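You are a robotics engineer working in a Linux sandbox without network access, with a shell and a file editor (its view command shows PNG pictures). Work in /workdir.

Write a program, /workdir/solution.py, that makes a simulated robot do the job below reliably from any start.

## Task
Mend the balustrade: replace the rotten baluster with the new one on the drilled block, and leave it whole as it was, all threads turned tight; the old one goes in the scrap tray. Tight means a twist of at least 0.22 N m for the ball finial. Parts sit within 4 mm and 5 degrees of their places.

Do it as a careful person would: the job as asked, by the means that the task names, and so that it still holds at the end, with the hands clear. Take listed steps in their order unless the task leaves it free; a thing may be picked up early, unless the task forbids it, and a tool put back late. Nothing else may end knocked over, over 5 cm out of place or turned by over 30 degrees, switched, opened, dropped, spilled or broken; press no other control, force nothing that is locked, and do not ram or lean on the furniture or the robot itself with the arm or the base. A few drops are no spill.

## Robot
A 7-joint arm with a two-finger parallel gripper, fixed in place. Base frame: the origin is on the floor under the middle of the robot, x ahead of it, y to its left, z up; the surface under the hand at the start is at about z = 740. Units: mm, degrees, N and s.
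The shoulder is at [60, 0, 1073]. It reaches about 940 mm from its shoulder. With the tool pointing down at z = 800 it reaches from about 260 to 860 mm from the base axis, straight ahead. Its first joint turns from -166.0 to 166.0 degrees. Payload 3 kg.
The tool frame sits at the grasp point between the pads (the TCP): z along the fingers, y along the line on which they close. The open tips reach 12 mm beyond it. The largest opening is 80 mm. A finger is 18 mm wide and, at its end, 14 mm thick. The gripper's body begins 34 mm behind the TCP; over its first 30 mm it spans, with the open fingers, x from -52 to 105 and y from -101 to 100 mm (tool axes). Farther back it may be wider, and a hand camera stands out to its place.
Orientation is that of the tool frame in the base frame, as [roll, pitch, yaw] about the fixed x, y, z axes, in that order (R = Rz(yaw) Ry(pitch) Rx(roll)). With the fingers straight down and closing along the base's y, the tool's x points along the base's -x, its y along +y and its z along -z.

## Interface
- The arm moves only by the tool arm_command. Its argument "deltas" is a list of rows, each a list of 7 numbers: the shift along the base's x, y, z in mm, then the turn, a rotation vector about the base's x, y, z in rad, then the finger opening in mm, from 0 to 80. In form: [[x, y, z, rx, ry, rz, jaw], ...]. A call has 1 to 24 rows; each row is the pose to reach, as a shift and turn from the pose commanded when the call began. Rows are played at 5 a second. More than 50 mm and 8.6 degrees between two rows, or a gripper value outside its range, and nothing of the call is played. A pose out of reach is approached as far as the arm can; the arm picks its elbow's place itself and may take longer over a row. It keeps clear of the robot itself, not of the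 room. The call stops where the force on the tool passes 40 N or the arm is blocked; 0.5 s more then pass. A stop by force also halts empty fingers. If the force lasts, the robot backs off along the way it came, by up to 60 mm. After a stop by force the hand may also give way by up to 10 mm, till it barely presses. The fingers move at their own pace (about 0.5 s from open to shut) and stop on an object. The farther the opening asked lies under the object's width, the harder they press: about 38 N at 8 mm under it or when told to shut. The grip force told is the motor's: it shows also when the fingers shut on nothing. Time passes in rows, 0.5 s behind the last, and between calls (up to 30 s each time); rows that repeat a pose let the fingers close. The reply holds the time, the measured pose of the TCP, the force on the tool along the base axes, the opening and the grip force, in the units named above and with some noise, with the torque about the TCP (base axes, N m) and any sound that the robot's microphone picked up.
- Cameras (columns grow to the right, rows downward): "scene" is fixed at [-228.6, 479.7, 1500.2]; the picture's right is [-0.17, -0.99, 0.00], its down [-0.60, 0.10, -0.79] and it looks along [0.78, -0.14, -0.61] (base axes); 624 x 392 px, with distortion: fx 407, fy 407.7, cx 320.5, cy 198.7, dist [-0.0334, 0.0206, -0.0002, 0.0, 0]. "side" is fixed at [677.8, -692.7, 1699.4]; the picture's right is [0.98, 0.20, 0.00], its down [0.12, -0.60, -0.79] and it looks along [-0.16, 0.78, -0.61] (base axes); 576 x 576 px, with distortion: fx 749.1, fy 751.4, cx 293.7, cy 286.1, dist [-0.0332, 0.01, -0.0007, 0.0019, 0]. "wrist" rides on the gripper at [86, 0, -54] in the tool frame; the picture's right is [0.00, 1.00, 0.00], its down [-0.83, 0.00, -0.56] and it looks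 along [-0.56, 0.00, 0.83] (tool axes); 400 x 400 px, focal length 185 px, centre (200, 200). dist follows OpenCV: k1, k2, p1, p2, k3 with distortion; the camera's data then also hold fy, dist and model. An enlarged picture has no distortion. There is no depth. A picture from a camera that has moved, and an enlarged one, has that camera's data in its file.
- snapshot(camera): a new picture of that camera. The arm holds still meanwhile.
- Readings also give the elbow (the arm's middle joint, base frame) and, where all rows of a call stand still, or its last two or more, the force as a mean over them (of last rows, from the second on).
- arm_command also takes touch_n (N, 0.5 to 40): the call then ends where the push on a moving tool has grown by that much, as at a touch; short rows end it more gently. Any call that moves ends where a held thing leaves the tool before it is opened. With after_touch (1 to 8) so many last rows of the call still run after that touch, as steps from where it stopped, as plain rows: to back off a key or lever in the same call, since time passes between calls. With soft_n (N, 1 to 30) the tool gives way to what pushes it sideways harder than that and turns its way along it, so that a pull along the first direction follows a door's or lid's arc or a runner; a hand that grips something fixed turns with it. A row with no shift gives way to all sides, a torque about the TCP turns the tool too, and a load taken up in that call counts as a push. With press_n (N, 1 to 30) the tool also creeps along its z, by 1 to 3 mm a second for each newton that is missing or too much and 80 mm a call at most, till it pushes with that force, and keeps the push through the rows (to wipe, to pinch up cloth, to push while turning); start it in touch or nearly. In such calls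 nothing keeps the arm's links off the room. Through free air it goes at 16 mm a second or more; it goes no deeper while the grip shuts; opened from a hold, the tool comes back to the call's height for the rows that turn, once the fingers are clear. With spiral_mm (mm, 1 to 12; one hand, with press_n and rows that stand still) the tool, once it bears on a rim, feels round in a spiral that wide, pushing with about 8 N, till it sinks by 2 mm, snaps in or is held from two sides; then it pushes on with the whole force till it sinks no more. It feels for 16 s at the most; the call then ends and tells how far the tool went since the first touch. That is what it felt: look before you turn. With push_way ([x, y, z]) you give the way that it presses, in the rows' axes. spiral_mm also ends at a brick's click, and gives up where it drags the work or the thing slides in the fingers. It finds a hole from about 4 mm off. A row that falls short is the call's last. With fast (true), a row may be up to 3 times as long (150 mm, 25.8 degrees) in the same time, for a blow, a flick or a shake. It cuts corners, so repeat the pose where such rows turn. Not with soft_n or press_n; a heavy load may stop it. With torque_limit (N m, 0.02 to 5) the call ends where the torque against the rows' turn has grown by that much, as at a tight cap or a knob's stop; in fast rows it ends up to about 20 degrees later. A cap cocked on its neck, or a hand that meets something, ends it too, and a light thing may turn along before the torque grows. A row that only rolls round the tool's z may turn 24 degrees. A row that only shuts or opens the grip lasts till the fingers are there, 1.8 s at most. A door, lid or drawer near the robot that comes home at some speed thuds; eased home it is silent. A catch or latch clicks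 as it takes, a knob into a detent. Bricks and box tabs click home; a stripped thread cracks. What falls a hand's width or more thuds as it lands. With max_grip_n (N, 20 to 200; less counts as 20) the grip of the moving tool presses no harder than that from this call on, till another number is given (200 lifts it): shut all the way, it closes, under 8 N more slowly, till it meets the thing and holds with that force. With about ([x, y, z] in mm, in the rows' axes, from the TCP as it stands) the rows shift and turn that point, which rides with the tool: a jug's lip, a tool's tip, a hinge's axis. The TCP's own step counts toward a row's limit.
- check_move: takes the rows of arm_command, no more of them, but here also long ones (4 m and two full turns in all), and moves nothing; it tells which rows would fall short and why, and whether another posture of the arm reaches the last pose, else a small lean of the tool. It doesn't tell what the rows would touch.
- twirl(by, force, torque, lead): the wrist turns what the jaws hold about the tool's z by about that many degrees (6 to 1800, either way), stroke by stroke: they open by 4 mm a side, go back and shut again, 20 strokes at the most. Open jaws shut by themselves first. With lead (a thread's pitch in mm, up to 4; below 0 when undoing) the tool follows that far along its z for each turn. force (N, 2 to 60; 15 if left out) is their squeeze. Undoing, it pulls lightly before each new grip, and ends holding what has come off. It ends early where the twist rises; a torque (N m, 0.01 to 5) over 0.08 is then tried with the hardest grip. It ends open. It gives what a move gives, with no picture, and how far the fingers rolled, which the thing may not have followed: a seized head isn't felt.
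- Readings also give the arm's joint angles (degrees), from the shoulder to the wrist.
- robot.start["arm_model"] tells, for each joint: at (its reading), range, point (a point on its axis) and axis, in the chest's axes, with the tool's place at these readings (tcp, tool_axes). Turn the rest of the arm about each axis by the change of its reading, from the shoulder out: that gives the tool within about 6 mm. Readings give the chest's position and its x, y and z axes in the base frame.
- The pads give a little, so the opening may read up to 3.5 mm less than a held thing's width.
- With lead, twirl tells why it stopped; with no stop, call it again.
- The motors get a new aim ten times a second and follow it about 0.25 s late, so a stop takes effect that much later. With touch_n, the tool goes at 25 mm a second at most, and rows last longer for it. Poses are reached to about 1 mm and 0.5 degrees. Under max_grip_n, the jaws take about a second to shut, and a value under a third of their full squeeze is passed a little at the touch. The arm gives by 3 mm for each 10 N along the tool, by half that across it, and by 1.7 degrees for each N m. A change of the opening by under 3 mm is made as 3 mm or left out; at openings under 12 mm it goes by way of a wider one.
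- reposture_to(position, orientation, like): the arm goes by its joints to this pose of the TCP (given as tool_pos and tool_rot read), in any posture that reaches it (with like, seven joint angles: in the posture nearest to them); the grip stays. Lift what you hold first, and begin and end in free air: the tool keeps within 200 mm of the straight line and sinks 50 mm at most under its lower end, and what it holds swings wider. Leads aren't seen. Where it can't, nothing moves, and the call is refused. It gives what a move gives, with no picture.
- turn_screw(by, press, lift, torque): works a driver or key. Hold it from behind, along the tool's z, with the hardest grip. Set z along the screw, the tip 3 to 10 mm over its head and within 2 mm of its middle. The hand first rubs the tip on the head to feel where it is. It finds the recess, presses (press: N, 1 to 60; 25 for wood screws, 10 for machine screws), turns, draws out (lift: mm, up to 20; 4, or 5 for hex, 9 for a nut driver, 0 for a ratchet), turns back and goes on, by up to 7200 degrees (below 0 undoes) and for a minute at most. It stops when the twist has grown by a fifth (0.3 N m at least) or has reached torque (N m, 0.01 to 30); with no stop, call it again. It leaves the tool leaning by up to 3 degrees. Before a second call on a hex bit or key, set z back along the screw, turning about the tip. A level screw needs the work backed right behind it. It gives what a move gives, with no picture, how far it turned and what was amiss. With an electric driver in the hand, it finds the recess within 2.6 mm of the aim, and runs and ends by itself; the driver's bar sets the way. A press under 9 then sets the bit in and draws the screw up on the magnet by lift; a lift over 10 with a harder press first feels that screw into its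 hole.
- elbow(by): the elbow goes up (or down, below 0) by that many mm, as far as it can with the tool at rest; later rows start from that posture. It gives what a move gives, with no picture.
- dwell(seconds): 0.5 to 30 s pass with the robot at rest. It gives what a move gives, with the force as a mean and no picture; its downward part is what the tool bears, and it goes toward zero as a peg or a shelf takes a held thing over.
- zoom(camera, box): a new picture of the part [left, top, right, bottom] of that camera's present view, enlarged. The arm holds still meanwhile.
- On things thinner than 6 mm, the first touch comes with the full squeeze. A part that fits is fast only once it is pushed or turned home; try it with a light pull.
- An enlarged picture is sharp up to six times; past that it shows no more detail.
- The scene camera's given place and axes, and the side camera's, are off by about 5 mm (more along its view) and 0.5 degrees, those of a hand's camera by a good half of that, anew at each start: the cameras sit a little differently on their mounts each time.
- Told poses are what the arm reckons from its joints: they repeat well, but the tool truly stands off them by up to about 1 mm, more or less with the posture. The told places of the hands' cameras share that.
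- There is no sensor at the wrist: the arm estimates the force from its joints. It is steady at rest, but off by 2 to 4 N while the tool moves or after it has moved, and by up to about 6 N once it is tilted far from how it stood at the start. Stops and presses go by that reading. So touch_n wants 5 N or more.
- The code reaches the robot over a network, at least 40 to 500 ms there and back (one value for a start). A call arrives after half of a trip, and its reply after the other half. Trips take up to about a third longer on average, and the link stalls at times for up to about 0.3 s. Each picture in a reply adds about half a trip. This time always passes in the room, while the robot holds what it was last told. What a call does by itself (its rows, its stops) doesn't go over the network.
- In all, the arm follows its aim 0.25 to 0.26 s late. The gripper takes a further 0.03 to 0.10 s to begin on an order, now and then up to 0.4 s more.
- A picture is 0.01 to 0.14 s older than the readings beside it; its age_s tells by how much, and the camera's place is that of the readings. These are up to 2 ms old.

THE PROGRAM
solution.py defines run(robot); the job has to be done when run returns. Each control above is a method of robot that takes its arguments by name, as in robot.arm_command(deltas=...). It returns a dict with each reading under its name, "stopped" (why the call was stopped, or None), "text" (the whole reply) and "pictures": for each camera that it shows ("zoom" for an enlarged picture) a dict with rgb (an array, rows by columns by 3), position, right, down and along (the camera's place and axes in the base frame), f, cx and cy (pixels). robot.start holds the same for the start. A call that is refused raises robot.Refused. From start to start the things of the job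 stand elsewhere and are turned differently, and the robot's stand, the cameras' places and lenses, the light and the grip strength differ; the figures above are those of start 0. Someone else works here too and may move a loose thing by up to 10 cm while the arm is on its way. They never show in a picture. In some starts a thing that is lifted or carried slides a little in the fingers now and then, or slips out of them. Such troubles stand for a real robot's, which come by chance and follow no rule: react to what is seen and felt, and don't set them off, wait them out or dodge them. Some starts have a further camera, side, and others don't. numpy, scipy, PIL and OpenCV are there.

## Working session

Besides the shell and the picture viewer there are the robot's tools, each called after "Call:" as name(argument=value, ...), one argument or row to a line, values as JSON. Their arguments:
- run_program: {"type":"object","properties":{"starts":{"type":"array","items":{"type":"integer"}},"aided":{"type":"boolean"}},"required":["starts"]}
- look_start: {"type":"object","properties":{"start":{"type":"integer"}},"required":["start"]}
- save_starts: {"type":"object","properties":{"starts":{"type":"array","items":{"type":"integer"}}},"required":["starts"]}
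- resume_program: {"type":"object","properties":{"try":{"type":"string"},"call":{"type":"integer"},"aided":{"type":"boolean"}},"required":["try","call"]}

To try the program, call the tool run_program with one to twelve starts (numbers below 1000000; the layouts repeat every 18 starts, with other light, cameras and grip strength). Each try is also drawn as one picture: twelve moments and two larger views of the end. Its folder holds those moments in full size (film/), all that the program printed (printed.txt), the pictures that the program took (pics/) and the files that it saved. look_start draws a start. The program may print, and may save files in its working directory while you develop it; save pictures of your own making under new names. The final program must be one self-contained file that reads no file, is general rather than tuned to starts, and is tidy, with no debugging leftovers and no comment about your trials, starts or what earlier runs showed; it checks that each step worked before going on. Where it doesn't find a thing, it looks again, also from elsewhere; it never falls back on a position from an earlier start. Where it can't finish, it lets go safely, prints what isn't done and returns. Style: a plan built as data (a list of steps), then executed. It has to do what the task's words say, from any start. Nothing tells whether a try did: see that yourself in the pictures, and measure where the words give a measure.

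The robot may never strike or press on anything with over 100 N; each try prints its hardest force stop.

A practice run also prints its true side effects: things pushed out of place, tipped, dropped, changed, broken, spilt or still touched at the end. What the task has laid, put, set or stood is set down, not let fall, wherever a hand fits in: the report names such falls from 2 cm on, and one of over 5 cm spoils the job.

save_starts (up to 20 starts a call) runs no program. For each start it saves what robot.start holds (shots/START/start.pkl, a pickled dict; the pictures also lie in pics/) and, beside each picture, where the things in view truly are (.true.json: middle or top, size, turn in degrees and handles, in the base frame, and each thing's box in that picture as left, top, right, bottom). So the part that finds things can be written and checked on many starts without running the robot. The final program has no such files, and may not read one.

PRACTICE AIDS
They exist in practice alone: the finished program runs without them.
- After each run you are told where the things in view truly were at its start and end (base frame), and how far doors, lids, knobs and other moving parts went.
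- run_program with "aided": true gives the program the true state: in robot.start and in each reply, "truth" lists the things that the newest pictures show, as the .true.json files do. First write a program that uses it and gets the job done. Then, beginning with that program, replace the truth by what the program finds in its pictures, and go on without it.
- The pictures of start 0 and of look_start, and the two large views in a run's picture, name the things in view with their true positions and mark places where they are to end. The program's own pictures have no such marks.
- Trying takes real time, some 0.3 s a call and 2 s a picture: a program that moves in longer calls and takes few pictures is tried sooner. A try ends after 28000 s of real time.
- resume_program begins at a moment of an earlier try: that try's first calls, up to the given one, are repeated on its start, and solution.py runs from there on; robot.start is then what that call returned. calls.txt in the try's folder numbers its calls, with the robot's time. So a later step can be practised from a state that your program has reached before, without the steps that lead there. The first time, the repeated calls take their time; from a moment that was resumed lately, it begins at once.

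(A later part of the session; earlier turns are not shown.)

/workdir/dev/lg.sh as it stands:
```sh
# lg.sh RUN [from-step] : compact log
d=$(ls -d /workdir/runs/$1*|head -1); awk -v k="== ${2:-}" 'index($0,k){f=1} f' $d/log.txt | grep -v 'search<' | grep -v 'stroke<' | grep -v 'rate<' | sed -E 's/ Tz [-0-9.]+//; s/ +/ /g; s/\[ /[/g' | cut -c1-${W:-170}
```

```bash
cd /workdir && cat src/60_job.py src/90_plan.py
```

```text
# ---------------------------------------------------------------- finding things and getting about

TRAVEL_HEIGHT = 285.0       # over the bench, for the lowest point of the hand and its load
CARRY_HEIGHT = 65.0         # the same, where a load passes over nothing tall
GOOD_FIT = 0.55
LEVEL = (0.3, 0.3)          # how far, in degrees, a standing thing may be off the level


class Workplace:
    """The things on the bench as the cameras show them, and safe ways among them."""

    def __init__(self, robot):
        self.arm = Arm(robot)
        self.eyes = Eyes(robot, self.arm)
        self.sill, self.tray, self.block = Part("sill", SILL), Part("tray", TRAY), Part("block", BLOCK)
        self.balusters = [Part("baluster", BALUSTER, vec(x, 0, SILL_TOP + SHOULDER_Z)) for x in SOCKET_X]
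        self.parts = {part.name: part for part in (
            Part("drilled rail", DRILLED_RAIL, vec(0, 0, POST_TOP + 7)),
            Part("handrail", HANDRAIL, vec(0, 0, POST_TOP + 25)),
            Part("first finial", FINIAL, vec(STUD_X[0], 0, POST_TOP + 36 + FINIAL_FOOT)),
            Part("second finial", FINIAL, vec(STUD_X[1], 0, POST_TOP + 36 + FINIAL_FOOT)))}
        self.things = [self.sill] + self.balusters + list(self.parts.values())
        self.sill.origin = vec(*Bench.MIDDLE[:2], BENCH_Z)
        for part in self.things[1:]:
            part.set_on(self.sill, part.home)
        self.bench, self.first_stand, self.views, self.cloud = None, None, [], {}

    def group(self, part):
        """The parts that stand and move together with this one, the carrying one first."""
        base = part.base or part
        return [base] + [thing for thing in self.things if thing.base is base]

    def besides(self, parts):
        return [thing for thing in self.things if thing not in parts]

    def obstacles(self, ignore):
        things = self.besides(list(ignore) + [self.arm.held])
        for thing in things:
            if thing not in self.cloud:
                cloud = thing.local(thing.fill(10))
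                self.cloud[thing] = cloud[TRAY_HOLLOW.distance(cloud) > 0] if thing is self.tray else cloud
        return np.vstack([thing.world(self.cloud[thing]) for thing in things]
                         + ([self.bench.points] if self.bench else []))

    def moving_bodies(self, pose, opening):
        held, bodies = self.arm.held, arm_bodies(pose, opening)
        return bodies + ([Body(held.name, [held.kind.hull], *self.arm.carried(pose))] if held else [])

    def gaps(self, pose, points, opening=None):
        """How far, up to 40 mm, the fingers, gripper, wrist, forearm and load stay from the points and the bench."""
        points, gaps = points[np.abs(points[:, :2] - pose.position[:2]).max(1) < 420], []
        for body in self.moving_bodies(pose, self.arm.jaw if opening is None else opening):
            lowest = body.fill(999)[:, 2].min()
            near = body.local(points[points[:, 2] > lowest - 40])
            over_bench = 4 * (lowest - BENCH_Z) if body.name in ("gripper", "wrist", "forearm") else 40.0
            gaps.append(min(40.0, over_bench, *(box.distance(near).min() for box in body.solids if len(near))))
        return np.array(gaps)

    def worth(self, pose, points, opening=None):
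        """How good a pose is to grip or let go in, with the way to it."""
        gap = min(self.gaps(pose.backed(back), points, opening)[:4].min() for back in (0, 65))
        return min(gap, 3 * gap) - pose.strain()

    def way_up(self, pose, points):
        """Where the hand has to go from pose so that it can rise without brushing or hooking anything."""
        wanted, choices = np.minimum(self.gaps(pose, points), 14) - 2, []
        ways = [-pose.axes[:, 2]] + [heading(angle) for angle in range(0, 360, 45)]
        for shift in [0 * UP] + [length * way for length in (30, 70, 120) for way in ways]:
            via = pose.shifted(shift)
            top = via.shifted(max(0, BENCH_Z + TRAVEL_HEIGHT - via.position[2]) * UP)
            lack = max(0, via.strain() - pose.strain() - 2) + max(
                0, *((wanted - self.gaps(p, points)).max() for p in pose.line_to(via, 15) + via.line_to(top, 15)))
            choices.append((lack + 0.03 * np.linalg.norm(shift), via))
            if lack == 0:
                break
        return min(choices, key=lambda choice: choice[0])[1]

    def route(self, goal):
        """The poses that lead to goal: straight if that is short and clear, else over the top of all things."""
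        start, points = self.arm.aim, self.obstacles([])
        if np.linalg.norm((goal.position - start.position)[:2]) < 160:
            straight = [pose.within_reach() for pose in start.line_to(goal, 20.0)[:-1]] + [goal]
            wanted = np.minimum(np.minimum(self.gaps(start, points), self.gaps(goal, points)), 22) - 3
            if all((self.gaps(pose, points) >= wanted).all() for pose in straight):
                return straight
        hang = max(pose.position[2] - body.fill(999)[:, 2].min()
                   for pose in start.line_to(goal, 999, 15) + [start] for body in self.moving_bodies(pose, 80))
        out, back = self.way_up(start, points), self.way_up(goal, points)
        ends = [vec(azimuth(p.position), np.linalg.norm((p.position - SHOULDER)[:2]),
                    max(p.position[2], BENCH_Z + TRAVEL_HEIGHT + hang), *p.angles) for p in (out, back)]
        ways = []
        for t in np.linspace(0, 1, 2 + int(abs(ends[1][0] - ends[0][0]) / 20)):
            side, radius, z, *angles = ends[0] + t * (ends[1] - ends[0])
            ways.append(Pose(around_robot(side, radius, z), *angles).within_reach())
        if self.arm.held:
            ways = self.lowered(ways, points, BENCH_Z + CARRY_HEIGHT + hang, out, back)
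        poses = start.line_to(out, 10.0)
        for way in ways:
            poses += [pose.within_reach() for pose in poses[-1].line_to(way, 40.0)]
        return poses + poses[-1].line_to(back, 20.0) + back.line_to(goal, 10.0)

    def lowered(self, ways, points, floor, out, back):
        """A way over the top, let down as far as all stays well clear: a load is carried no higher than need be."""
        poses = ways[:1] + [pose.within_reach() for a, b in zip(ways, ways[1:]) for pose in a.line_to(b, 25.0, 6.0)]
        heights = []
        for pose in poses:
            strain, lower = pose.strain() + 1, pose.shifted(-25 * UP)
            while lower.position[2] > floor and lower.strain() <= strain and self.gaps(lower, points).min() > 30:
                lower = lower.shifted(-25 * UP)
            heights.append(lower.position[2] + 25)
        heights[0], heights[-1] = max(heights[0], out.position[2]), max(heights[-1], back.position[2])
        return [pose.at_height(z) for pose, z in zip(poses, ndimage.maximum_filter1d(heights, 3))]

    def hop(self, goal):
        self.arm.follow(self.route(goal))

    def travel(self, goal):
        """Go to goal; an elbow that has drifted aside is first put right, at a reach that suits the shoulder."""
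        arm = self.arm
        if abs(arm.drift()) > 40:
            radius = 400 if arm.joints[1] < 0 else 640
            self.hop(Pose(around_robot(azimuth(arm.aim.position), radius, BENCH_Z + 480), arm.aim.yaw).within_reach())
            arm.straighten()
        self.hop(goal)

    def choose(self, options):
        """Of options (merit, poses to go through, ...), the best one that the joints allow."""
        options = sorted(options, key=lambda option: -option[0])
        for option in options[:20] if len(options) > 1 else []:
            merit, poses = option[:2]
            if merit > options[0][0] - 25 and self.arm.reaches(self.route(poses[0]) + poses[1:]):
                return option
        return options[0]

    def look_from_above(self, point, height, twist=0.0):
        """Bring the wrist camera this high over the bench and have it face point."""
        yaw = azimuth(point) + twist
        position = point * [1, 1, 0] + (BENCH_Z + height) * UP
        self.travel(Pose(position - 0.25 * (position[2] - point[2]) * heading(yaw), yaw, -8).within_reach())

    def seek(self, views, parts, reach, turns, enough=GOOD_FIT):
        """Search for parts around their present place. Returns whether they were found; else they stay."""
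        poses = [part.pose() for part in parts]
        if search(views, parts, self.besides(parts), reach, turns, count=8) > enough:
            return True
        for part, pose in zip(parts, poses):
            part.put(*pose)
        return False

    def confirm(self, views, parts, spread, axes=np.eye(3)):
        """Fit parts near their present place. Returns whether they were seen there; else they stay."""
        poses = [part.pose() for part in parts]
        if fit(views, parts, self.things, spread, axes) > GOOD_FIT:
            return True
        for part, pose in zip(parts, poses):
            part.put(*pose)
        return False

    def locate(self, part):
        """Look where a part is now, searching from other places if need be. Returns whether it had moved."""
        before, lookout = part.fill(999), self.arm.aim
        group = sorted(self.group(part), key=lambda thing: thing is self.block)
        views = [self.eyes.close_up(group)]
        found = self.confirm(views, group, (5, 5, 0.5, 0, 0, 10 if part.kind is FINIAL and part.lies() else 1.5))
        if found and part.base is self.sill:
            found = self.confirm(views, [part], (1.5, 1.5, 0.5, *LEVEL, 0.5))
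        if not found:
            self.look_for(part, group)
        moved = np.abs(part.fill(999) - before).max() > 8
        if not moved and self.arm.aim is not lookout:
            self.hop(lookout)
        return moved

    def look_for(self, part, group):
        """Search for a part and those that stand with it: from here, from above, then all over the bench."""
        turns = np.arange(-45, 46, 3.75) if len(group[0].turns()) > 1 else np.zeros(1)
        for twist in (None, 0, 90, -90):
            if twist is not None:
                self.look_from_above(part.origin, 400, twist)
            if self.seek([self.eyes.snapshot("wrist")], group, 140, turns):
                return
        if part in self.parts.values():
            self.find_anew(part)
        elif not self.seek(self.sweep(0) + self.sweep(90), group, 600, 2 * turns):
            raise Trouble(f"the {part.name} is not to be seen")

    def seats(self, part):
        """How a part could sit on its seat after a fall, also halfway down: the carrying part, place and axes."""
        home, depth = part.home, part.kind.depth
        if part.kind is FINIAL:
            return [(self.sill, home + THREAD_DEPTH * UP, np.eye(3))]
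        if part.kind is BALUSTER:
            on_block = [(self.block, (BLOCK_TOP + SHOULDER_Z) * UP, np.eye(3))] if part.tint == "wood" else []
            return on_block + ([(self.sill, home, np.eye(3))] if home is not None else [])
        ends = itertools.product(np.linspace(0, depth, 5), repeat=2)
        return [(self.sill, home + (a + b) / 2 * UP, turn([0, (a - b) / np.ptp(STUD_X), 0])) for a, b in ends]

    def find_rest(self, views, part, reach):
        """Put a part where and how it matches the pictures best. Returns the share of its outline seen there."""
        below, found = part.origin * [1, 1, 0] + self.sill.origin[2] * UP, []

        def rate(base, spread, doubt=0.0):
            seen = fit(views, [part], self.things, spread)
            merit = seen + 0.5 * tint_share(views, part, self.things, part.tint) - doubt
            found.append((merit, seen, base, part.pose()))

        for base, place, axes in self.seats(part):
            part.put(base.world(place), base.axes @ axes)
            rate(base, (2, 2, 3, 1, 1, 1))
        for tilt, slope, level in part.kind.rests:
            part.put(below + (level + part.kind.height(tilt, slope)) * UP, tipped(tilt, slope))
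            if not search(views, [part], self.besides([part]), reach, part.turns(), count=8):
                continue
            origin, axes = part.pose()
            if slope or 0 < tilt < 85:      # it leans on something
                for roll in (0, 45, 90, -45) if slope else (0,):
                    part.put(origin, axes @ tipped(roll))
                    fit(views, [part], self.things, (8, 8, 10, 6, 6, 4))
                    rate(None, (3, 3, 3, 4, 4, 2), doubt=0.08)
            else:
                rate(None, (3, 3, 4, *LEVEL, 4))
        _, seen, part.base, pose = max(found, key=lambda entry: entry[0])
        part.put(*pose)
        return seen

    def find_anew(self, part):
        """Find a part that has fallen or been moved: back in a seat, or wherever it has come to rest."""
        last, views = part.pose(), []
        for twists, reach in (((-40, 50), 200), ((140, -90), 350), ((), 1100)):
            for twist in twists:
                self.look_from_above(last[0] * [1, 1, 0] + BENCH_Z * UP, 420, twist)
                views.append(self.eyes.snapshot("wrist"))
            views += [] if twists else self.sweep(0) + self.sweep(90)
            part.base = None
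            self.confirm(views, self.group(self.sill), (5, 5, 0.5, 0, 0, 1.5))
            if self.find_rest(views, part, reach) > GOOD_FIT - 0.15:
                closer = []
                for twist in (-70, 30, 130):
                    self.look_from_above(part.origin, 330, twist)
                    closer.append(self.eyes.close_up([part]))
                if self.find_rest(closer, part, 40) > GOOD_FIT:
                    return
            part.put(*last)
        raise Trouble(f"the {part.name} is not to be found")

    def sweep(self, twist):
        """Wrist pictures along that stretch of the bench which lies within reach."""
        sides = np.arange(-150, 151, 5.0)
        ring = np.array([[around_robot(side, radius) for side in sides] for radius in range(400, 751, 25)])
        bench = np.max([view.tint_at("bench", ring, view.clear_of([]))[0] for view in self.eyes.first], axis=0)
        sides = np.r_[sides[bench.sum(0) > 3], azimuth(self.sill.origin)]
        views = []
        for side in np.linspace(sides.min() + 10, sides.max() - 10, 2 + int(np.ptp(sides) / 50)):
            self.look_from_above(around_robot(side, 680), 470, twist)
            views.append(self.eyes.snapshot("wrist"))
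        return views

    def find_balustrade(self):
        """Find the balustrade, and set the wrist camera right by looking at it from several sides."""
        frame, views = self.group(self.sill), self.eyes.first
        for twist in (0, 90, None):
            move_together(frame, self.sill.origin, (Bench.MIDDLE - self.sill.origin) * [1, 1, 0], np.eye(3))
            if self.seek(views, frame, 800, HALF_TURN, enough=0.3):
                self.look_from_above(self.sill.origin + 130 * UP, 480)
                self.views = [self.eyes.snapshot("wrist")]
                if self.seek(self.views, frame, 140, np.arange(-20, 21, 5.0)):
                    break
            if twist is None:
                raise Trouble("the balustrade was not found")
            views = self.sweep(twist)
        for twist in (140, 30, -80):
            self.look_from_above(self.sill.origin + 130 * UP, 350, twist)
            self.views.append(self.eyes.snapshot("wrist"))
        if fit(self.views, frame, [], (4, 4, 1.5, 0.1, 0.1, 1), camera=self.eyes.cameras["wrist"]) < GOOD_FIT:
            raise Trouble("the balustrade does not look as it should")
        self.first_stand = self.sill.at(*self.sill.pose())

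    def survey(self):
        """Find the tray and the new baluster, the free places on the bench, and what is in the way."""
        new = self.parts["new baluster"] = Part("new baluster", BALUSTER)
        self.block.origin = self.tray.origin = vec(*Bench.MIDDLE[:2], self.sill.origin[2])
        new.set_on(self.block, (BLOCK_TOP + SHOULDER_Z) * UP)
        missing = [([self.tray], HALF_TURN), ([new, self.block], [0.0])]
        for twist in (0, 90, -60):
            self.views += self.sweep(twist)
            self.eyes.cameras["wrist"].learn_bench(self.views)
            for parts, turns in list(missing):
                if self.seek(self.views, parts, 800, turns):
                    self.things += parts
                    missing.remove((parts, turns))
            if not missing:
                self.bench = Bench(self.views, self.things, self.sill.origin[2])
                return
        raise Trouble(f"the {missing[0][0][0].name} was not found")


# ---------------------------------------------------------------- the job

class Job(Threading):
    """The steps of the plan. Each can be taken up again from whatever state a trouble has left."""

    def take_off_finial(self, name):
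        finial = self.parts[name]
        if finial.base is self.sill:
            self.unscrew(finial)
        elif finial.origin[2] > BENCH_Z + POST_TOP:     # it has fallen onto the handrail
            self.take(finial, LEANS)
        if finial is self.arm.held:
            self.set_down(finial)

    def take_off_rail(self, name):
        rail = self.parts[name]
        if rail.origin[2] > BENCH_Z + SILL_TOP:
            self.take(rail)
            self.set_down(rail)

    def find_rotten(self):
        """The rotten baluster is the one that has lost the colour of wood."""
        views, facing = [], wrap(self.sill.yaw() + 90 - azimuth(self.sill.origin), 0, 180)
        for twist in (facing, facing / 2 + 20, facing / 2 - 20):
            behind = self.sill.origin + 60 * heading(azimuth(self.sill.origin) + twist)
            self.look_from_above(behind + 60 * UP, 320, twist)
            self.locate(self.sill)
            views.append(self.eyes.close_up(self.balusters))
            shares = [tint_share(views, baluster, self.things, "wood") for baluster in self.balusters]
            if sorted(shares)[1] > min(shares) + 0.3:
                rotten = self.parts["rotten baluster"] = self.balusters[int(np.argmin(shares))]
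                rotten.name, rotten.tint = "rotten baluster", "grey"
                self.parts["new baluster"].home = rotten.home
                return
        raise Trouble("no baluster looks rotten")

    def lies_in_tray(self, part):
        ends = self.tray.local(part.world([TIP_Z * UP, -TIP_Z * UP]))
        return TRAY.hull.distance(ends).max() < 0

    def scrap(self, name):
        part = self.parts[name]
        fallen_in = part.fallen and self.ease(part, self.obstacles([part])) > 0
        if part is not self.arm.held and (fallen_in or not self.lies_in_tray(part)):
            self.take(part, [self.lean_for(part.grip_point() + 30 * UP)],
                      lambda pose: self.facing(pose.yaw) - 0.3 * abs(pose.lean))
        if part is self.arm.held:
            self.lay_in_tray(part)
        self.look_from_above(self.tray.origin, 300)
        if not self.confirm([self.eyes.close_up([self.tray])], [part], (20, 20, 2, 0, 0, 15)):
            self.find_anew(part)
        if not self.lies_in_tray(part):
            raise Trouble(f"the {name} does not lie in the tray")
        part.base = self.tray

    def sits(self, part):
        """Whether a baluster or rail is in its place on the sill."""
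        ends = np.array([(-100, 0, 0), (100, 0, 0)]) * (not part.kind.round)
        off = np.abs(self.sill.local(part.world(ends)) - ends - part.home).max()
        return part.base is self.sill and off < 3 and not part.fallen

    def put_baluster_in(self, name):
        part = self.parts[name]
        home = self.sill.world(part.home)
        points = self.obstacles([part])

        @functools.cache
        def suits_socket(lean):
            poses = [Pose(home + part.kind.grip * UP, yaw, lean).backed(6) for yaw in self.socket_yaws(home)]
            worth = max(self.worth(pose, points, part.kind.opening) for pose in poses) if abs(lean) < 75 else 0
            return 38 * np.clip(worth / 5, 0, 1)

        for _ in range(4):
            if self.sits(part):
                return
            if part is not self.arm.held:
                self.take(part, [self.lean_for(part.grip_point(), home + 90 * UP)],
                          lambda pose: part.lies() and suits_socket(round(part.upright_lean(pose))))
            if abs(self.arm.pose_for(home, 0).lean) < 75 and not part.is_held_by_middle(self.arm.tool):
                return self.seat(part)
            self.set_down(part)
        raise Trouble(f"the {name} cannot be brought upright")

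    def put_rail_back(self, name):
        rail = self.parts[name]

        def suits_sill(pose):
            return -Pose.of(self.sill.world(rail.home), yawed(self.sill.yaw() - rail.yaw()) @ pose.axes).strain()

        if not self.sits(rail):
            self.take(rail, bonus=suits_sill)
            self.seat(rail)

    def screw_on(self, name):
        finial = self.parts[name]
        lean, low, high = self.stroke_range(finial)
        if finial.base is not self.sill:
            self.fetch(finial, lean)
        elif finial.slack >= FREE_AFTER:    # it has fallen onto its stud
            self.unscrew(finial)
        if finial is self.arm.held:
            self.start_thread(finial, low, high)
        self.tighten(finial)

    def set_straight(self):
        """Turning the finials nudges the whole balustrade: ease it up by the handrail and back to where it stood."""
        arm, sill, rail, first = self.arm, self.sill, self.parts["handrail"], self.first_stand
        studs = [(x, 0, 0) for x in STUD_X]
        for _ in range(3):
            self.look_from_above(sill.origin + 130 * UP, 350)
            self.locate(sill)
            if np.linalg.norm((sill.world(studs) - first.world(studs))[:, :2], axis=1).max() < 2.5:
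                return
            self.reach_for(rail, lambda: self.grips(rail))
            self.shut_on(rail)
            start, shift, angle = arm.aim, (first.origin - sill.origin) * [1, 1, 0], wrap(first.yaw() - sill.yaw())
            goal = Pose(start.position + shift, start.yaw + angle, start.lean, start.roll)
            for pose in (start.shifted(6 * UP), goal.shifted(6 * UP), goal.shifted(-1.5 * UP)):
                arm.move(pose, step=1.5, angle_step=0.5)
            move_together(self.group(sill), sill.origin, shift, yawed(angle))
            self.release(rail)

    def inspect(self):
        """Look whether each part sits in its place."""
        views = []
        for twist in (-50, 50):
            self.look_from_above(self.sill.origin + 130 * UP, 350, twist)
            self.locate(self.sill)
            views.append(self.eyes.snapshot("wrist"))
        for name in ("new baluster", "handrail", "first finial", "second finial"):
            if fit(views, [self.parts[name]], self.things, (1, 1, 0.7, *LEVEL, 0.3)) < GOOD_FIT - 0.1:
                raise Trouble(f"the {name} is not seen in its place")

    def recover(self):
        """After a trouble: draw the hand back, and find what has slipped. Only a baluster stays in the hand."""
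        arm = self.arm
        if arm.held and arm.held.kind is not BALUSTER:
            self.set_down(arm.held)
        if arm.held:
            arm.set_jaw(arm.jaw, max_grip_n=200)
        elif arm.tool.position[2] < BENCH_Z + TRAVEL_HEIGHT:
            arm.set_jaw(max(arm.jaw, min(80, arm.opening + 18)))
            arm.move(arm.aim.backed(45).within_reach(), step=12)
        if arm.lost:
            self.find_anew(arm.lost)
            arm.lost = None

    def let_go(self):
        if self.arm.held:
            self.set_down(self.arm.held)

    def stand_clear(self):
        self.look_from_above(around_robot(azimuth(self.arm.aim.position), 550), 450)


PLAN = [
    ("find the balustrade", Job.find_balustrade),
    ("look the bench over", Job.survey),
    ("unscrew the first finial", Job.take_off_finial, "first finial"),
    ("unscrew the second finial", Job.take_off_finial, "second finial"),
    ("lift the handrail off", Job.take_off_rail, "handrail"),
    ("lift the drilled rail off", Job.take_off_rail, "drilled rail"),
    ("find the rotten baluster", Job.find_rotten),
    ("lay the rotten baluster in the tray", Job.scrap, "rotten baluster"),
    ("put the new baluster in", Job.put_baluster_in, "new baluster"),
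    ("put the drilled rail back", Job.put_rail_back, "drilled rail"),
    ("put the handrail back", Job.put_rail_back, "handrail"),
    ("screw the second finial tight", Job.screw_on, "second finial"),
    ("screw the first finial tight", Job.screw_on, "first finial"),
    ("set the balustrade straight", Job.set_straight),
    ("check the balustrade", Job.inspect),
    ("stand clear", Job.stand_clear),
]
RETRIES = 3


def attempt(title, *actions):
    """Carry the actions out in turn. Returns whether all went well."""
    try:
        for action in actions:
            action()
    except Exception as trouble:    # whatever it was, the hand still has to let go safely
        print(f"{title}: {trouble}")
        return False
    return True


def run(robot):
    job = Job(robot)
    for number, (title, step, *arguments) in enumerate(PLAN):
        action = functools.partial(step, job, *arguments)
        if not (attempt(title, action) or any(attempt(title, job.recover, action) for _ in range(RETRIES))):
            attempt("let go", job.let_go)
            attempt("stand clear", job.stand_clear)
            print("Not done: " + "; ".join(entry[0] for entry in PLAN[number:]))
            return
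    print("The balustrade is mended.")
```

```bash
cd /workdir && cat src/50_arm.py src/40_search.py
```

```text
# ---------------------------------------------------------------- the arm

MAX_STRETCH = 706.0


class Trouble(Exception):
    """A step did not work out."""


class Pose:
    """A place of the tool. At zero angles the fingers point down; lean tips them along the yaw."""

    def __init__(self, position, yaw, lean=0.0, roll=0.0):
        self.position, self.yaw, self.lean, self.roll = vec(*position), yaw, lean, roll
        self.angles = vec(yaw, lean, roll)
        self.axes = Rotation.from_euler("ZYX", [yaw, -lean, roll], degrees=True).as_matrix() @ TOOL_DOWN

    @staticmethod
    def of(position, axes, near_yaw=None):
        """The pose with these axes; of its yaws, the one within the wrist's range or nearest near_yaw."""
        yaw, pitch, roll = Rotation.from_matrix(axes @ TOOL_DOWN).as_euler("ZYX", degrees=True)
        return Pose(position, wrap(yaw, azimuth(position) + 45 if near_yaw is None else near_yaw), -pitch, roll)

    def shifted(self, shift):
        return Pose(self.position + shift, *self.angles)

    def at_height(self, z):
        return self.shifted((z - self.position[2]) * UP)

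    def backed(self, distance):
        return self.shifted(-distance * self.axes[:, 2])

    def line_to(self, goal, step, angle_step=8.0):
        shift, change = goal.position - self.position, goal.angles - self.angles
        count = max(1, math.ceil(np.linalg.norm(shift) / step), math.ceil(np.linalg.norm(change) / angle_step))
        return [Pose(self.position + t * shift, *(self.angles + t * change)) for t in np.arange(1, count + 1) / count]

    def wrist(self):
        """The middle of the wrist, and the way from the tool's axis to it."""
        along = self.axes[:, 2]
        behind = self.position - 207 * along
        inward = unit(np.cross(along, np.cross(SHOULDER - behind, along)))
        return behind + 88 * inward, inward

    def stretch(self):
        return np.linalg.norm(self.wrist()[0] - SHOULDER)

    def forearm(self):
        """The forearm's direction, with the elbow up."""
        span = self.wrist()[0] - SHOULDER
        length = np.linalg.norm(span)
        dip = math.acos(np.clip((392.8 ** 2 + length ** 2 - 326.6 ** 2) / (2 * 392.8 * length), -1, 1)) + 0.21
        return turn(dip * unit(np.cross(UP, span))) @ span / length

    def strain(self):
        """0 where the arm takes this pose with ease; it grows near the limits of its joints."""
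        stretch, forearm = self.stretch(), self.forearm()
        across = unit(np.cross(UP, self.wrist()[0] - SHOULDER))
        bend = math.degrees(math.asin(np.cross(forearm, self.axes[:, 2]) @ across)) if forearm[2] < -0.3 else 90
        twist = abs(self.yaw - azimuth(self.position) - 45)
        return (4 * max(0, stretch - MAX_STRETCH + 4) + max(0, 320 - stretch) + max(0, 10 - bend)
                + 4 * max(0, -15 - bend) + 4 * max(0, twist - 142))

    def within_reach(self):
        """This pose, drawn in or pushed out as far as the arm needs."""
        pose, outward = self, heading(azimuth(self.position))
        for _ in range(100):
            stretch = pose.stretch()
            if 300 <= stretch <= MAX_STRETCH:
                break
            pose = pose.shifted(outward * (5 if stretch < 300 else -5))
        return pose


def finger_boxes(opening, sizes):
    return [Box((-x, min(side * (opening / 2 + y) for y in ys), z0), (x, max(side * (opening / 2 + y) for y in ys), z1))
            for side in (-1, 1) for x, ys, (z0, z1) in sizes]


def hand_in_view(position, axes, opening):
    """What of the gripper hides things from its own camera."""
    fingers = finger_boxes(opening, [(11, (-1.5, 16), (-14, 14)), (13, (3, 24), (-24, -5)), (14, (8, 34), (-40, -16))])
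    return Body("hand", [Box((-40, -110, -110), (17, 110, -33))] + fingers, position, axes)


def arm_bodies(pose, opening):
    """Fingers, gripper with camera, wrist and forearm as blocks, to keep them clear of things."""
    (wrist, inward), forearm, along = pose.wrist(), pose.forearm(), pose.axes[:, 2]
    across = unit(np.cross(UP, forearm))
    fingers = finger_boxes(opening, [(9, (0, 14), (-18, 12)), (11, (0, 24), (-34, -18))])
    gripper = [Box((-52, -101, -110), (35, 101, -34)), Box((30, -30, -100), (108, 30, -34)),
               Box((-70, -70, -260), (70, 70, -110))]
    return [Body("fingers", fingers, pose.position, pose.axes), Body("gripper", gripper, pose.position, pose.axes),
            Body("wrist", [Box((-130, -125, -60), (55, 125, 55))], wrist,
                 np.c_[inward, np.cross(along, inward), along]),
            Body("forearm", [Box((-250, -125, -55), (0, 125, 55))], wrist,
                 np.c_[forearm, across, np.cross(forearm, across)])]


class Arm:
    """Moves the tool. aim is the commanded pose, tool the measured one.

    A held part goes with the tool; lost is a part that has slipped out and is still to be found.
    """

    def __init__(self, robot):
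        self.robot, self.held, self.hold, self.lost, self.pick_lean = robot, None, None, None, 0.0
        self.read(robot.start, azimuth(vec(*robot.start["tool_pos"])) - robot.start["joint angles"][6])
        self.aim, self.jaw = self.tool, min(self.opening, 80.0)

    def read(self, reply, near_yaw):
        axes = Rotation.from_euler("xyz", reply["tool_rot"], degrees=True).as_matrix()
        self.tool = Pose.of(vec(*reply["tool_pos"]), axes, near_yaw)
        self.force, self.twist = vec(*reply["ft_force"]), reply["torque"][2]
        self.opening, self.joints = reply["gripper_width"], vec(*reply["joint angles"])
        if self.held:
            self.held.put(*self.carried(self.tool))

    def note(self, reply, goal):
        """Take in the reply to a move. Returns why the arm stopped short of goal, or None."""
        self.read(reply, azimuth(vec(*reply["tool_pos"])) + 45)
        stopped = reply["stopped"]
        off = np.linalg.norm(self.tool.position - goal.position)
        if not stopped and (off > 4 + np.linalg.norm(self.force) / 3 or abs(self.tool.yaw - goal.yaw) > 4):
            stopped = "the pose was not reached"
        self.aim = self.tool if stopped else goal
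        if self.held and (self.opening < self.held.kind.width - 8.8 or "left the tool" in (stopped or "")):
            self.lost, self.held = self.held, None
            self.lost.fallen = True
            raise Trouble(f"the {self.lost.name} slipped out")
        return stopped

    def rows(self, poses):
        return [[*map(float, pose.position - self.aim.position),
                 *map(float, Rotation.from_matrix(pose.axes @ self.aim.axes.T).as_rotvec()), float(self.jaw)]
                for pose in poses]

    def play(self, poses, **options):
        """Go through the poses. Returns why the arm stopped short, or None."""
        for first in range(0, len(poses), 24):
            batch = poses[first:first + 24]
            stopped = self.note(self.robot.arm_command(deltas=self.rows(batch), **options), batch[-1])
            if stopped:
                return stopped
        return None

    def reaches(self, poses):
        """Whether the joints can go through these poses from where they are."""
        some = poses[::-math.ceil(len(poses) / 24)][::-1]
        return "fall short" not in self.robot.check_move(deltas=self.rows(some))["text"]

    def drift(self):
        """How far the first joint has turned away from the hand; that swings the elbow aside."""
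        return wrap(self.joints[0] - azimuth(self.tool.wrist()[0]))

    def straighten(self):
        """Bring the elbow back up, bit by bit. The hand needs free air around it."""
        for _ in range(4):
            drift = self.drift()
            if abs(drift) < 15:
                return
            like = self.joints - min(1, 45 / abs(drift)) * vec(drift, 0, self.joints[2], 0, 0, 0, 0)
            angles = Rotation.from_matrix(self.aim.axes).as_euler("xyz", degrees=True)
            try:
                reply = self.robot.reposture_to(position=self.aim.position.tolist(), orientation=angles.tolist(),
                                                like=like.tolist())
            except self.robot.Refused:
                return
            self.note(reply, self.aim)

    def follow(self, poses):
        stopped = self.play([pose for a, b in zip([self.aim] + poses, poses) for pose in a.line_to(b, 45.0, 8.4)])
        if stopped:
            raise Trouble(f"the arm was stopped ({stopped})")

    def move(self, goal, step=20.0, angle_step=8.0):
        self.follow(self.aim.line_to(goal, step, angle_step))

    def feel(self, goal, force=7.0):
        """Move slowly to goal, the last bit slowest. Returns whether something is in the way."""
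        for _ in range(4):
            poses, start = [self.aim] + self.aim.line_to(goal, 8.0, 4.0), self.tool.position
            if not self.play(poses[1:-1] + poses[-2].line_to(goal, 2.0), touch_n=force):
                return False
            if min(np.linalg.norm(self.tool.position - place) for place in (start, goal.position)) < 4:
                break
        return True

    def pull(self, distance):
        """Lift lightly. Returns whether the hand came up with no more than the weight of a part in it."""
        start, weight = self.aim, self.force[2]
        if not self.feel(start.shifted(distance * UP), 9) and self.force[2] > weight - 11:
            return True
        self.feel(start, 12)
        return False

    def set_jaw(self, opening, **options):
        if abs(opening - self.jaw) > 1 or options:
            self.jaw = opening
            self.play([self.aim], **options)

    def squeeze(self, opening):
        """Shut the fingers in small steps, so that neither strikes what is between them."""
        steps = np.linspace(self.jaw, opening, max(1, int(abs(self.jaw - opening) / 3.3)) + 1)[1:]
        self.jaw = opening
        self.note(self.robot.arm_command(deltas=[[0.0] * 6 + [float(step)] for step in steps], max_grip_n=200), self.aim)

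    def take_hold(self, part):
        """From now on the part goes with the tool, as it lies to it now."""
        self.held = part
        self.hold = (part.origin - self.tool.position) @ self.tool.axes, self.tool.axes.T @ part.axes

    def pick_up(self, part):
        self.take_hold(part)
        self.pick_lean, part.fallen = self.tool.lean, False

    def let_go(self, opening):
        self.held = None
        self.set_jaw(opening)

    def carried(self, pose):
        """Where the held part is with the tool at pose."""
        return pose.position + pose.axes @ self.hold[0], pose.axes @ self.hold[1]

    def pose_for(self, origin, yaw, tilt=0.0):
        """The pose at about this yaw that has the held part at origin: upright, or its foot tipped along the yaw."""
        head = self.hold[1][:, 2]
        axes = Pose(origin, yaw, tilt + math.degrees(math.atan2(-head[0], -head[2]))).axes
        axes = swing(axes @ head, -Pose(origin, yaw, tilt).axes[:, 2]) @ axes
        return Pose.of(origin - axes @ self.hold[0], axes, yaw)

    def pose_lying(self, place, yaw):
        """The pose at about this yaw that has the held part lying on place, much as it was picked up."""
        kind, axes = self.held.kind, Pose(place, yaw, self.pick_lean).axes
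        head, tilt = axes @ self.hold[1][:, 2], kind.rests[0][0]
        axes = swing(head, -Pose(place, bearing(-head), tilt).axes[:, 2]) @ axes
        return Pose.of(place + kind.height(tilt) * UP - axes @ self.hold[0], axes, yaw)


class Eyes:
    """Takes the pictures."""

    def __init__(self, robot, arm):
        self.robot, self.arm = robot, arm
        self.cameras = {name: Camera() for name in robot.start["pictures"]}
        self.first = [self.view(name, picture) for name, picture in robot.start["pictures"].items()]
        for view in self.first:
            view.camera.learn_bench([view])

    def view(self, name, picture):
        tool = self.arm.tool
        hand = [hand_in_view(tool.position, tool.axes, self.arm.opening)] if name == "wrist" else []
        return View(picture, self.cameras[name], hand)

    def snapshot(self, name):
        return self.view(name, self.robot.snapshot(camera=name)["pictures"][name])

    def close_up(self, bodies):
        """The wrist camera's picture of the bodies, enlarged as far as they fit."""
        tool = self.arm.tool
        points = np.vstack([body.fill(30) for body in bodies]) - tool.position
        local = (points @ tool.axes - [86, 0, -54]) @ np.array([[0, 1, 0], [-0.83, 0, -0.56], [-0.56, 0, 0.83]]).T
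        depth = np.maximum(local[:, 2:], 20)
        pixels, margin = 200 + 185 * local[:, :2] / depth, 185 * 20 / depth
        low, high = np.clip((pixels - margin).min(0), 0, 400), np.clip((pixels + margin).max(0), 0, 400)
        size = int(max(100, *(high - low)))
        if size > 320:
            return self.snapshot("wrist")
        left, top = (int(v) for v in np.clip((low + high - size) / 2, 0, 400 - size))
        reply = self.robot.zoom(camera="wrist", box=[left, top, left + size, top + size])
        return self.view("wrist", reply["pictures"]["zoom"])
def level_grid(middle, reach, cell, z):
    """Points at height z on a square grid about middle; the first index runs along x."""
    steps = np.arange(-round(reach / cell), round(reach / cell) + 1) * cell
    x, y = np.meshgrid(middle[0] + steps, middle[1] + steps, indexing="ij")
    return np.dstack([x, y, np.full_like(x, z)])


def likely_places(views, bodies, others, reach, turns, count):
    """Shifts and turns on the level that put the bodies on their tint, and their surroundings off it."""
    lead, random, cell = bodies[0], np.random.default_rng(0), 5.0 if reach > 200 else 3.0
    inside = np.vstack([body.fill(7) for body in bodies if body.tint == lead.tint]) - lead.origin
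    around = inside[random.integers(len(inside), size=2000)] + [15 * heading(a) for a in random.uniform(0, 360, 2000)]
    around = around[cKDTree(inside).query(around)[0] > 11][:80]
    points = np.vstack([inside[random.integers(len(inside), size=120)], around])
    weights = np.r_[np.full(120, 1 / 120), np.full(len(around), -0.7 / len(around))]
    heights = np.round((lead.origin[2] + points[:, 2]) / 8) * 8
    rim, half = int(np.hypot(points[:, 0], points[:, 1]).max() / cell) + 2, round(reach / cell)
    hiding = [body for body in others if not isinstance(body.solids[0], Pan)]
    levels, masks = {}, [cv2.erode(view.clear_of(hiding), np.ones((5, 5))) for view in views]
    for z in set(heights):
        grid = level_grid(lead.origin, (half + rim) * cell, cell, z)
        tint, seen = np.sum([view.tint_at(lead.tint, grid, mask) for view, mask in zip(views, masks)], axis=0)
        levels[z] = ((tint + 0.06) / (seen + 0.3)).astype(np.float32)
    scores = np.zeros((len(turns), 2 * half + 1, 2 * half + 1), np.float32)
    for score, angle in zip(scores, turns):
        corners = np.rint(points @ yawed(angle).T / cell).astype(int) + rim
        for (i, j, _), z, weight in zip(corners, heights, weights):
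            score += np.float32(weight) * levels[z][i:i + 2 * half + 1, j:j + 2 * half + 1]
    away = np.linalg.norm((level_grid(lead.origin, half * cell, cell, 0) - SHOULDER)[..., :2], axis=2)
    scores[:, (away < 200) | (away > 1000)] = -1
    places, apart = [], round(20 / cell)
    for _ in range(count):
        k, i, j = np.unravel_index(np.argmax(scores), scores.shape)
        places.append((float(scores[k, i, j]), vec(i - half, j - half, 0) * cell, turns[k]))
        scores[max(k - 2, 0):k + 3, max(i - apart, 0):i + apart + 1, max(j - apart, 0):j + apart + 1] = -1
    return [place for place in places if place[0] > max(0.15, 0.6 * places[0][0])]


def tint_share(views, body, others, name):
    """How much of what the pictures show of a body has this tint."""
    total = np.array([0.0, 3.0])
    for view in views:
        points = body.fill(6)
        points = points[::1 + len(points) // 300]
        for other in others:
            points = points[~other.blocks(points, view.eye)] if other is not body else points
        if len(points):
            inner = view.clear_of([]) * cv2.erode(view.clear_of([]) - view.clear_of([body]), np.ones((3, 3)))
            total += np.sum(view.tint_at(name, points[None], inner), axis=(1, 2))
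    return total[0] / total[1]


def search(views, bodies, others, reach, turns, count=5):
    """Put the bodies where they match the pictures best. Returns the share of their outline seen there."""
    start = [body.pose() for body in bodies]
    best = (0.0, 0.0, start)
    for score, shift, angle in likely_places(views, bodies, others, reach, turns, count):
        move_together(bodies, start[0][0], shift, yawed(angle))
        seen = fit(views, bodies, others, (8, 8, 0, 0, 0, 6 if len(turns) > 1 else 0))
        best = max(best, (seen + score, seen, [body.pose() for body in bodies]), key=lambda b: b[0])
        for body, pose in zip(bodies, start):
            body.put(*pose)
    for body, pose in zip(bodies, best[2]):
        body.put(*pose)
    return best[1]


def fit_held(view, part, others, tool_axes):
    """Fit a part that may have slid down between the fingers or swung about their line. Returns the share seen."""
    (origin, axes), line, found = part.pose(), tool_axes[:, 1], []
    for swung in (0, -4, 4, -14, 14, -28, 28):
        for slid, play in ((0, 1), (3, 2), (7, 2), (11, 2), (15, 2), (20, 3)):
            part.put(origin - slid * UP, turn(math.radians(swung) * line) @ axes)
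            seen = fit([view], [part], others, (1 + play, 0.5, play, 0.3, play + abs(swung) / 4, 0.3), tool_axes)
            change = (np.linalg.norm(part.origin - origin) + 0.5 * angle_between(part.axes[:, 2], axes[:, 2])
                      + 10 * angle_between(part.axes @ axes.T @ line, line))
            found.append((seen + 0.5 * tint_share([view], part, [], part.tint) - 0.004 * change, seen, part.pose()))
        _, seen, pose = max(found, key=lambda entry: entry[0])
        if seen > 0.75 and swung > 0:
            break
    part.put(*pose)
    return seen


class Bench:
    """Where the bench top is free, and how high the things on it stand that have no model."""

    MIDDLE, REACH, CELL, TALL = vec(250, 0, 0), 850.0, 10.0, 270.0

    def __init__(self, views, known, z):
        self.z = z
        self.grid = level_grid(self.MIDDLE, self.REACH, self.CELL, z)
        # The bright hand tints the picture near it, so that part counts half.
        masks = [(view.clear_of([]) + cv2.erode(view.clear_of([]), np.ones((131, 41)))) / 2 for view in views]
        height = np.full(self.grid.shape[:2], self.TALL)
        for level in np.arange(self.TALL - 15, -1, -15):
            open_air = [view.tint_at("bench", self.grid + level * UP, mask)[0] for view, mask in zip(views, masks)]
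            height[np.sum(open_air, axis=0) > 0.9] = level
        patches, _ = ndimage.label(ndimage.binary_opening(height == 0, np.ones((5, 5))))
        large = (np.bincount(patches.ravel()) > 150)[patches] & (patches > 0)
        top = cv2.fillConvexPoly(np.zeros(large.shape, np.uint8), cv2.convexHull(np.argwhere(large)[:, ::-1]), 1) > 0
        height[self.distance_to(known) < 30] = 0
        height = ndimage.grey_opening(height, 2)
        self.room, self.inland = self.distance_from(~top | (height > 0)), self.distance_from(~top)
        radius = np.linalg.norm(self.grid[..., :2] - SHOULDER[:2], axis=2)
        beyond = top[self.cells(SHOULDER + 0.85 * (self.grid - SHOULDER))] & (radius > 760)
        height[(ndimage.distance_transform_edt(top) < 3) & ~beyond | (radius > 1000)] = 0
        self.height = height
        flank = ndimage.minimum_filter(height, 3)
        self.points = np.vstack([(self.grid + level * UP)[(height >= level) & (flank < level + 15)]
                                 for level in np.arange(15, self.TALL + 1, 15)])

    def cells(self, points):
        index = np.rint((points[..., :2] - self.grid[0, 0, :2]) / self.CELL).astype(int)
        return tuple(np.moveaxis(np.clip(index, 0, len(self.grid) - 1), -1, 0))

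    def distance_to(self, bodies):
        """For each cell, how far it lies from the ground that the bodies cover."""
        covered = np.zeros(self.grid.shape[:2], bool)
        for body in bodies:
            covered[self.cells(body.fill(7))] = True
        return self.distance_from(covered)

    def distance_from(self, cells):
        return ndimage.distance_transform_edt(~cells) * self.CELL
```

```bash
cd /workdir && W=200 sh dev/lg.sh 067_start137 4 | head -80
```

```text
349.1 #155 == 4 lift the handrail off
349.1 #156 choose reach_for 18 [134. -0. 0.]
354.4 #157 hop<travel<reach_for 19 [704.8 -264.1 1084.5] F [-0.2 -0.8 1.1] w 74.0 J -22 26 0 79 0 74 -155 sw 0
354.4 #158 fit19 confirm<locate v22 sill 7 0.95 [670.8 -228.2 739.3] yaw 134.0 tilt 0.0 d [0.1 0.3 -0.4] true [670.0, -227.0, 846.0] -46.0 0
354.4 #158 fit20 confirm<locate v22 handrail 1 0.95 [670.8 -228.1 930.2] yaw 134.0 tilt 0.0 d [-0. 0. -0.1] true [670.0, -227.0, 931.0] -46.0 0
356.9 #159 hop<reach_for<take 6 [670. -227.7 976.4] F [0.7 1. 3.6] w 74.0 J -19 22 0 101 0 55 -154 sw 0
359.8 #160 reach_for<take<take_off_rail 9 {'touch_n': 8} [670.2 -227.8 933.7] F [0.7 -1. 1.7] w 74.0 J -20 26 0 103 0 50 -154 sw 0
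359.8 #161 fit21 confirm<reach_for v23 handrail 1 0.80 [670.8 -228. 930.8] yaw 134.0 tilt 0.0 d [0. 0. 0.6] true [670.0, -227.0, 931.0] -46.0 0
361.1 #162 move<reach_for<take 1 [670.2 -227.7 934.2] F [0.6 -1.3 1.9] w 74.0 J -20 26 0 103 0 50 -154 sw 0
364.3 #163 take<take_off_rail<f 10 {'max_grip_n': 200} [671.1 -226.7 933.2] F [2.5 2.8 2. ] w 50.0 J -20 26 0 103 0 50 -154 sw 0
367.3 #164 pull<lift<_l 9 {'touch_n': 9} [670.6 -227.8 979.7] F [-0.8 0. -3.9] w 50.0 J -20 22 0 100 0 56 -154 sw 0
367.3 #165 choose parking 92 [3.3 0. -0.2]
374.9 #166 hop<travel<set_down 24 [659.3 193.2 838.3] F [0.7 0.1 -1.2] w 50.0 J 23 32 -5 109 4 38 -4 sw 3
376.8 #167 hop<travel<set_down 6 [640. 250.3 808.1] F [0.6 1.5 -1.4] w 50.0 J 30 36 -7 107 6 36 15 sw 5
376.8 #168 fit22 check_hold<set_down v24 handrail 1 0.80 [638.9 249. 810.1] yaw 3.5 tilt 1.1 d [-0.3 -1.2 4.4] true [641.0, 250.0, 811.0] -176.0 2
378.7 #169 move<set_down<take_off_rail 1 [641.1 251.6 798.7] F [0.6 0.9 -0.2] w 50.0 J 30 38 -7 106 7 36 15 sw 5
382.1 #170 set_down<take_off_rail<f 10 {'touch_n': 6} [641.1 252. 752.8] F [0.4 0.4 -1.2] w 50.0 stopped in row 10: the force on the tool changed by as much as was asked; the commanded po J 29 43 -6 1
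383.4 #171 set_down<take_off_rail<f 3 {'touch_n': 6} [641.4 251.3 752.9] F [0.1 0.8 -0.9] w 50.0 stopped in row 3: the force on the tool changed by as much as was asked; the commanded pos J 29 43 -6 1
384.8 #172 move<set_down<take_off_rail 3 [640.7 251. 802. ] F [1.8 -0.2 -2.6] w 50.0 J 29 37 -6 106 7 37 15 sw 4
384.8 #173 choose parking 38 [92.7 -1.2 -0.2]
392.3 #174 hop<travel<set_down 24 [495. 123.4 837.7] F [-0.1 2.8 -1.1] w 50.0 J 18 11 -2 145 -1 24 -57 sw 0
394.2 #175 hop<travel<set_down 6 [458.6 91.4 803.5] F [-0.8 -0.4 0.4] w 50.0 J 14 12 -1 153 -5 14 -74 sw 0
394.2 #176 fit23 check_hold<set_down v25 handrail 1 0.80 [459.5 89.8 806.4] yaw 92.6 tilt 0.4 d [-0.4 -0.5 0.9] true [458.0, 92.0, 807.0] -87.0 0
396.0 #177 move<set_down<take_off_rail 1 [459.1 91.8 797.7] F [-0.3 -0.1 -0.9] w 50.0 J 13 13 -1 153 -4 13 -75 sw 0
399.0 #178 set_down<take_off_rail<f 10 {'touch_n': 6} [458.4 91.7 752.6] F [-0.7 -0.5 -1. ] w 50.0 stopped in row 8: the force on the tool changed by as much as was asked; the commanded pos J 14 22 -1
400.6 #179 set_down<take_off_rail<f 4 {'touch_n': 6} [458.6 91.8 752.8] F [-1.1 -0.1 -1.9] w 50.0 stopped in row 3: the force on the tool changed by as much as was asked; the commanded pos J 14 22 -1 
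401.9 #180 move<set_down<take_off_rail 3 [458.6 91.5 802.1] F [0.8 0.2 -2.1] w 50.0 J 13 12 -1 153 -6 14 -74 sw 0
401.9 #181 choose parking -20 [-50.8 -1.5 -0.2]
411.5 #182 hop<travel<set_down 24 [676.6 -60.2 1037.1] F [-1.7 1. -1.2] w 50.0 J 10 15 -18 103 5 63 5 sw 5
416.0 #183 hop<travel<set_down 18 [741.9 -131. 802.4] F [-0.3 2.5 -0.3] w 50.0 J 4 48 -18 89 20 47 28 sw 16
416.0 #184 fit24 check_hold<set_down v26 handrail 1 0.80 [740.7 -129.5 805.3] yaw -50.9 tilt 0.4 d [0.4 0.7 -0. ] true [742.0, -131.0, 806.0] 129.0 0
417.8 #185 move<set_down<take_off_rail 1 [741.5 -132. 798.1] F [-0.4 -0.6 0.4] w 50.0 J 4 48 -18 88 21 47 27 sw 16
421.2 #186 set_down<take_off_rail<f 10 {'touch_n': 6} [741.8 -131.8 752.6] F [-1.4 0.3 -2. ] w 50.0 stopped in row 10: the force on the tool changed by as much as was asked; the commanded po J 3 54 -1
422.6 #187 set_down<take_off_rail<f 4 {'touch_n': 6} [741.6 -131.9 752.6] F [-1.6 0.1 -2.8] w 50.0 stopped in row 3: the force on the tool changed by as much as was asked; the commanded pos J 3 54 -17
424.0 #188 move<set_down<take_off_rail 3 [741.1 -130.9 802.4] F [0.8 1.8 -3.3] w 50.0 J 4 48 -18 89 20 47 28 sw 16
424.0 #188 !! lift the handrail off: the handrail could not be set down
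424.0 #189 choose parking -27 [-51.1 -1.4 -0.1]
433.6 #190 hop<travel<set_down 24 [611.1 -350.9 840.6] F [1.2 0.7 0.9] w 50.0 J -10 39 -24 101 21 45 5 sw 17
435.4 #191 hop<travel<set_down 5 [640.4 -351.9 802.8] F [-3.9 0.3 -2.5] w 50.0 J -12 46 -21 93 23 45 6 sw 18
435.4 #192 fit25 check_hold<set_down v27 handrail 1 0.80 [639.9 -349.6 805.7] yaw -50.9 tilt 0.4 d [0.7 0.8 0. ] true [641.0, -351.0, 806.0] 129.0 0
437.1 #193 move<set_down<recover 1 [639.8 -353.4 797.6] F [-1.9 -0.5 -0.4] w 50.0 J -12 47 -21 93 23 45 6 sw 18
439.7 #194 set_down<recover<g 10 {'touch_n': 6} [643.1 -352. 763.1] F [-0.6 0.9 -1. ] w 50.0 stopped in row 7: the arm was blocked; the commanded pose is now the measured one the forearm leant on some
441.1 #195 set_down<recover<g 5 {'touch_n': 6} [646.5 -353. 762.7] F [-0.9 -0.2 -2.4] w 50.0 stopped in row 3: the arm was blocked (forearm on something outside); the commanded pose i the forearm lean
442.4 #196 move<set_down<recover 3 [645.9 -353.2 810.5] F [-1.9 0.5 -3.3] w 50.0 the forearm leant on something, up to 7 N J -13 46 -21 93 22 45 6 sw 17
442.4 #196 !! lift the handrail off: there is no room on the bench for the handrail
442.4 #196 !! lift the handrail off: there is no room on the bench for the handrail
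442.4 #196 !! lift the handrail off: there is no room on the bench for the handrail
442.4 #196 !! let go: there is no room on the bench for the handrail
448.6 #197 hop<travel<look_from_above 24 [435. -225.6 1188.7] F [0.5 -0.4 -1.5] w 50.0 J -1 -18 -25 117 -7 87 6 sw -10
449.5 #198 hop<travel<look_from_above 1 [435.1 -225.6 1188.9] F [0.5 -0.5 -1.4] w 50.0 J -1 -18 -24 117 -7 87 6 sw -10
449.5 #198 !! Not done: lift the handrail off; lift the drilled rail off; find the rotten baluster; lay the rotten baluster in the tray; put the new baluster in; put the drilled rail back; put the han
```

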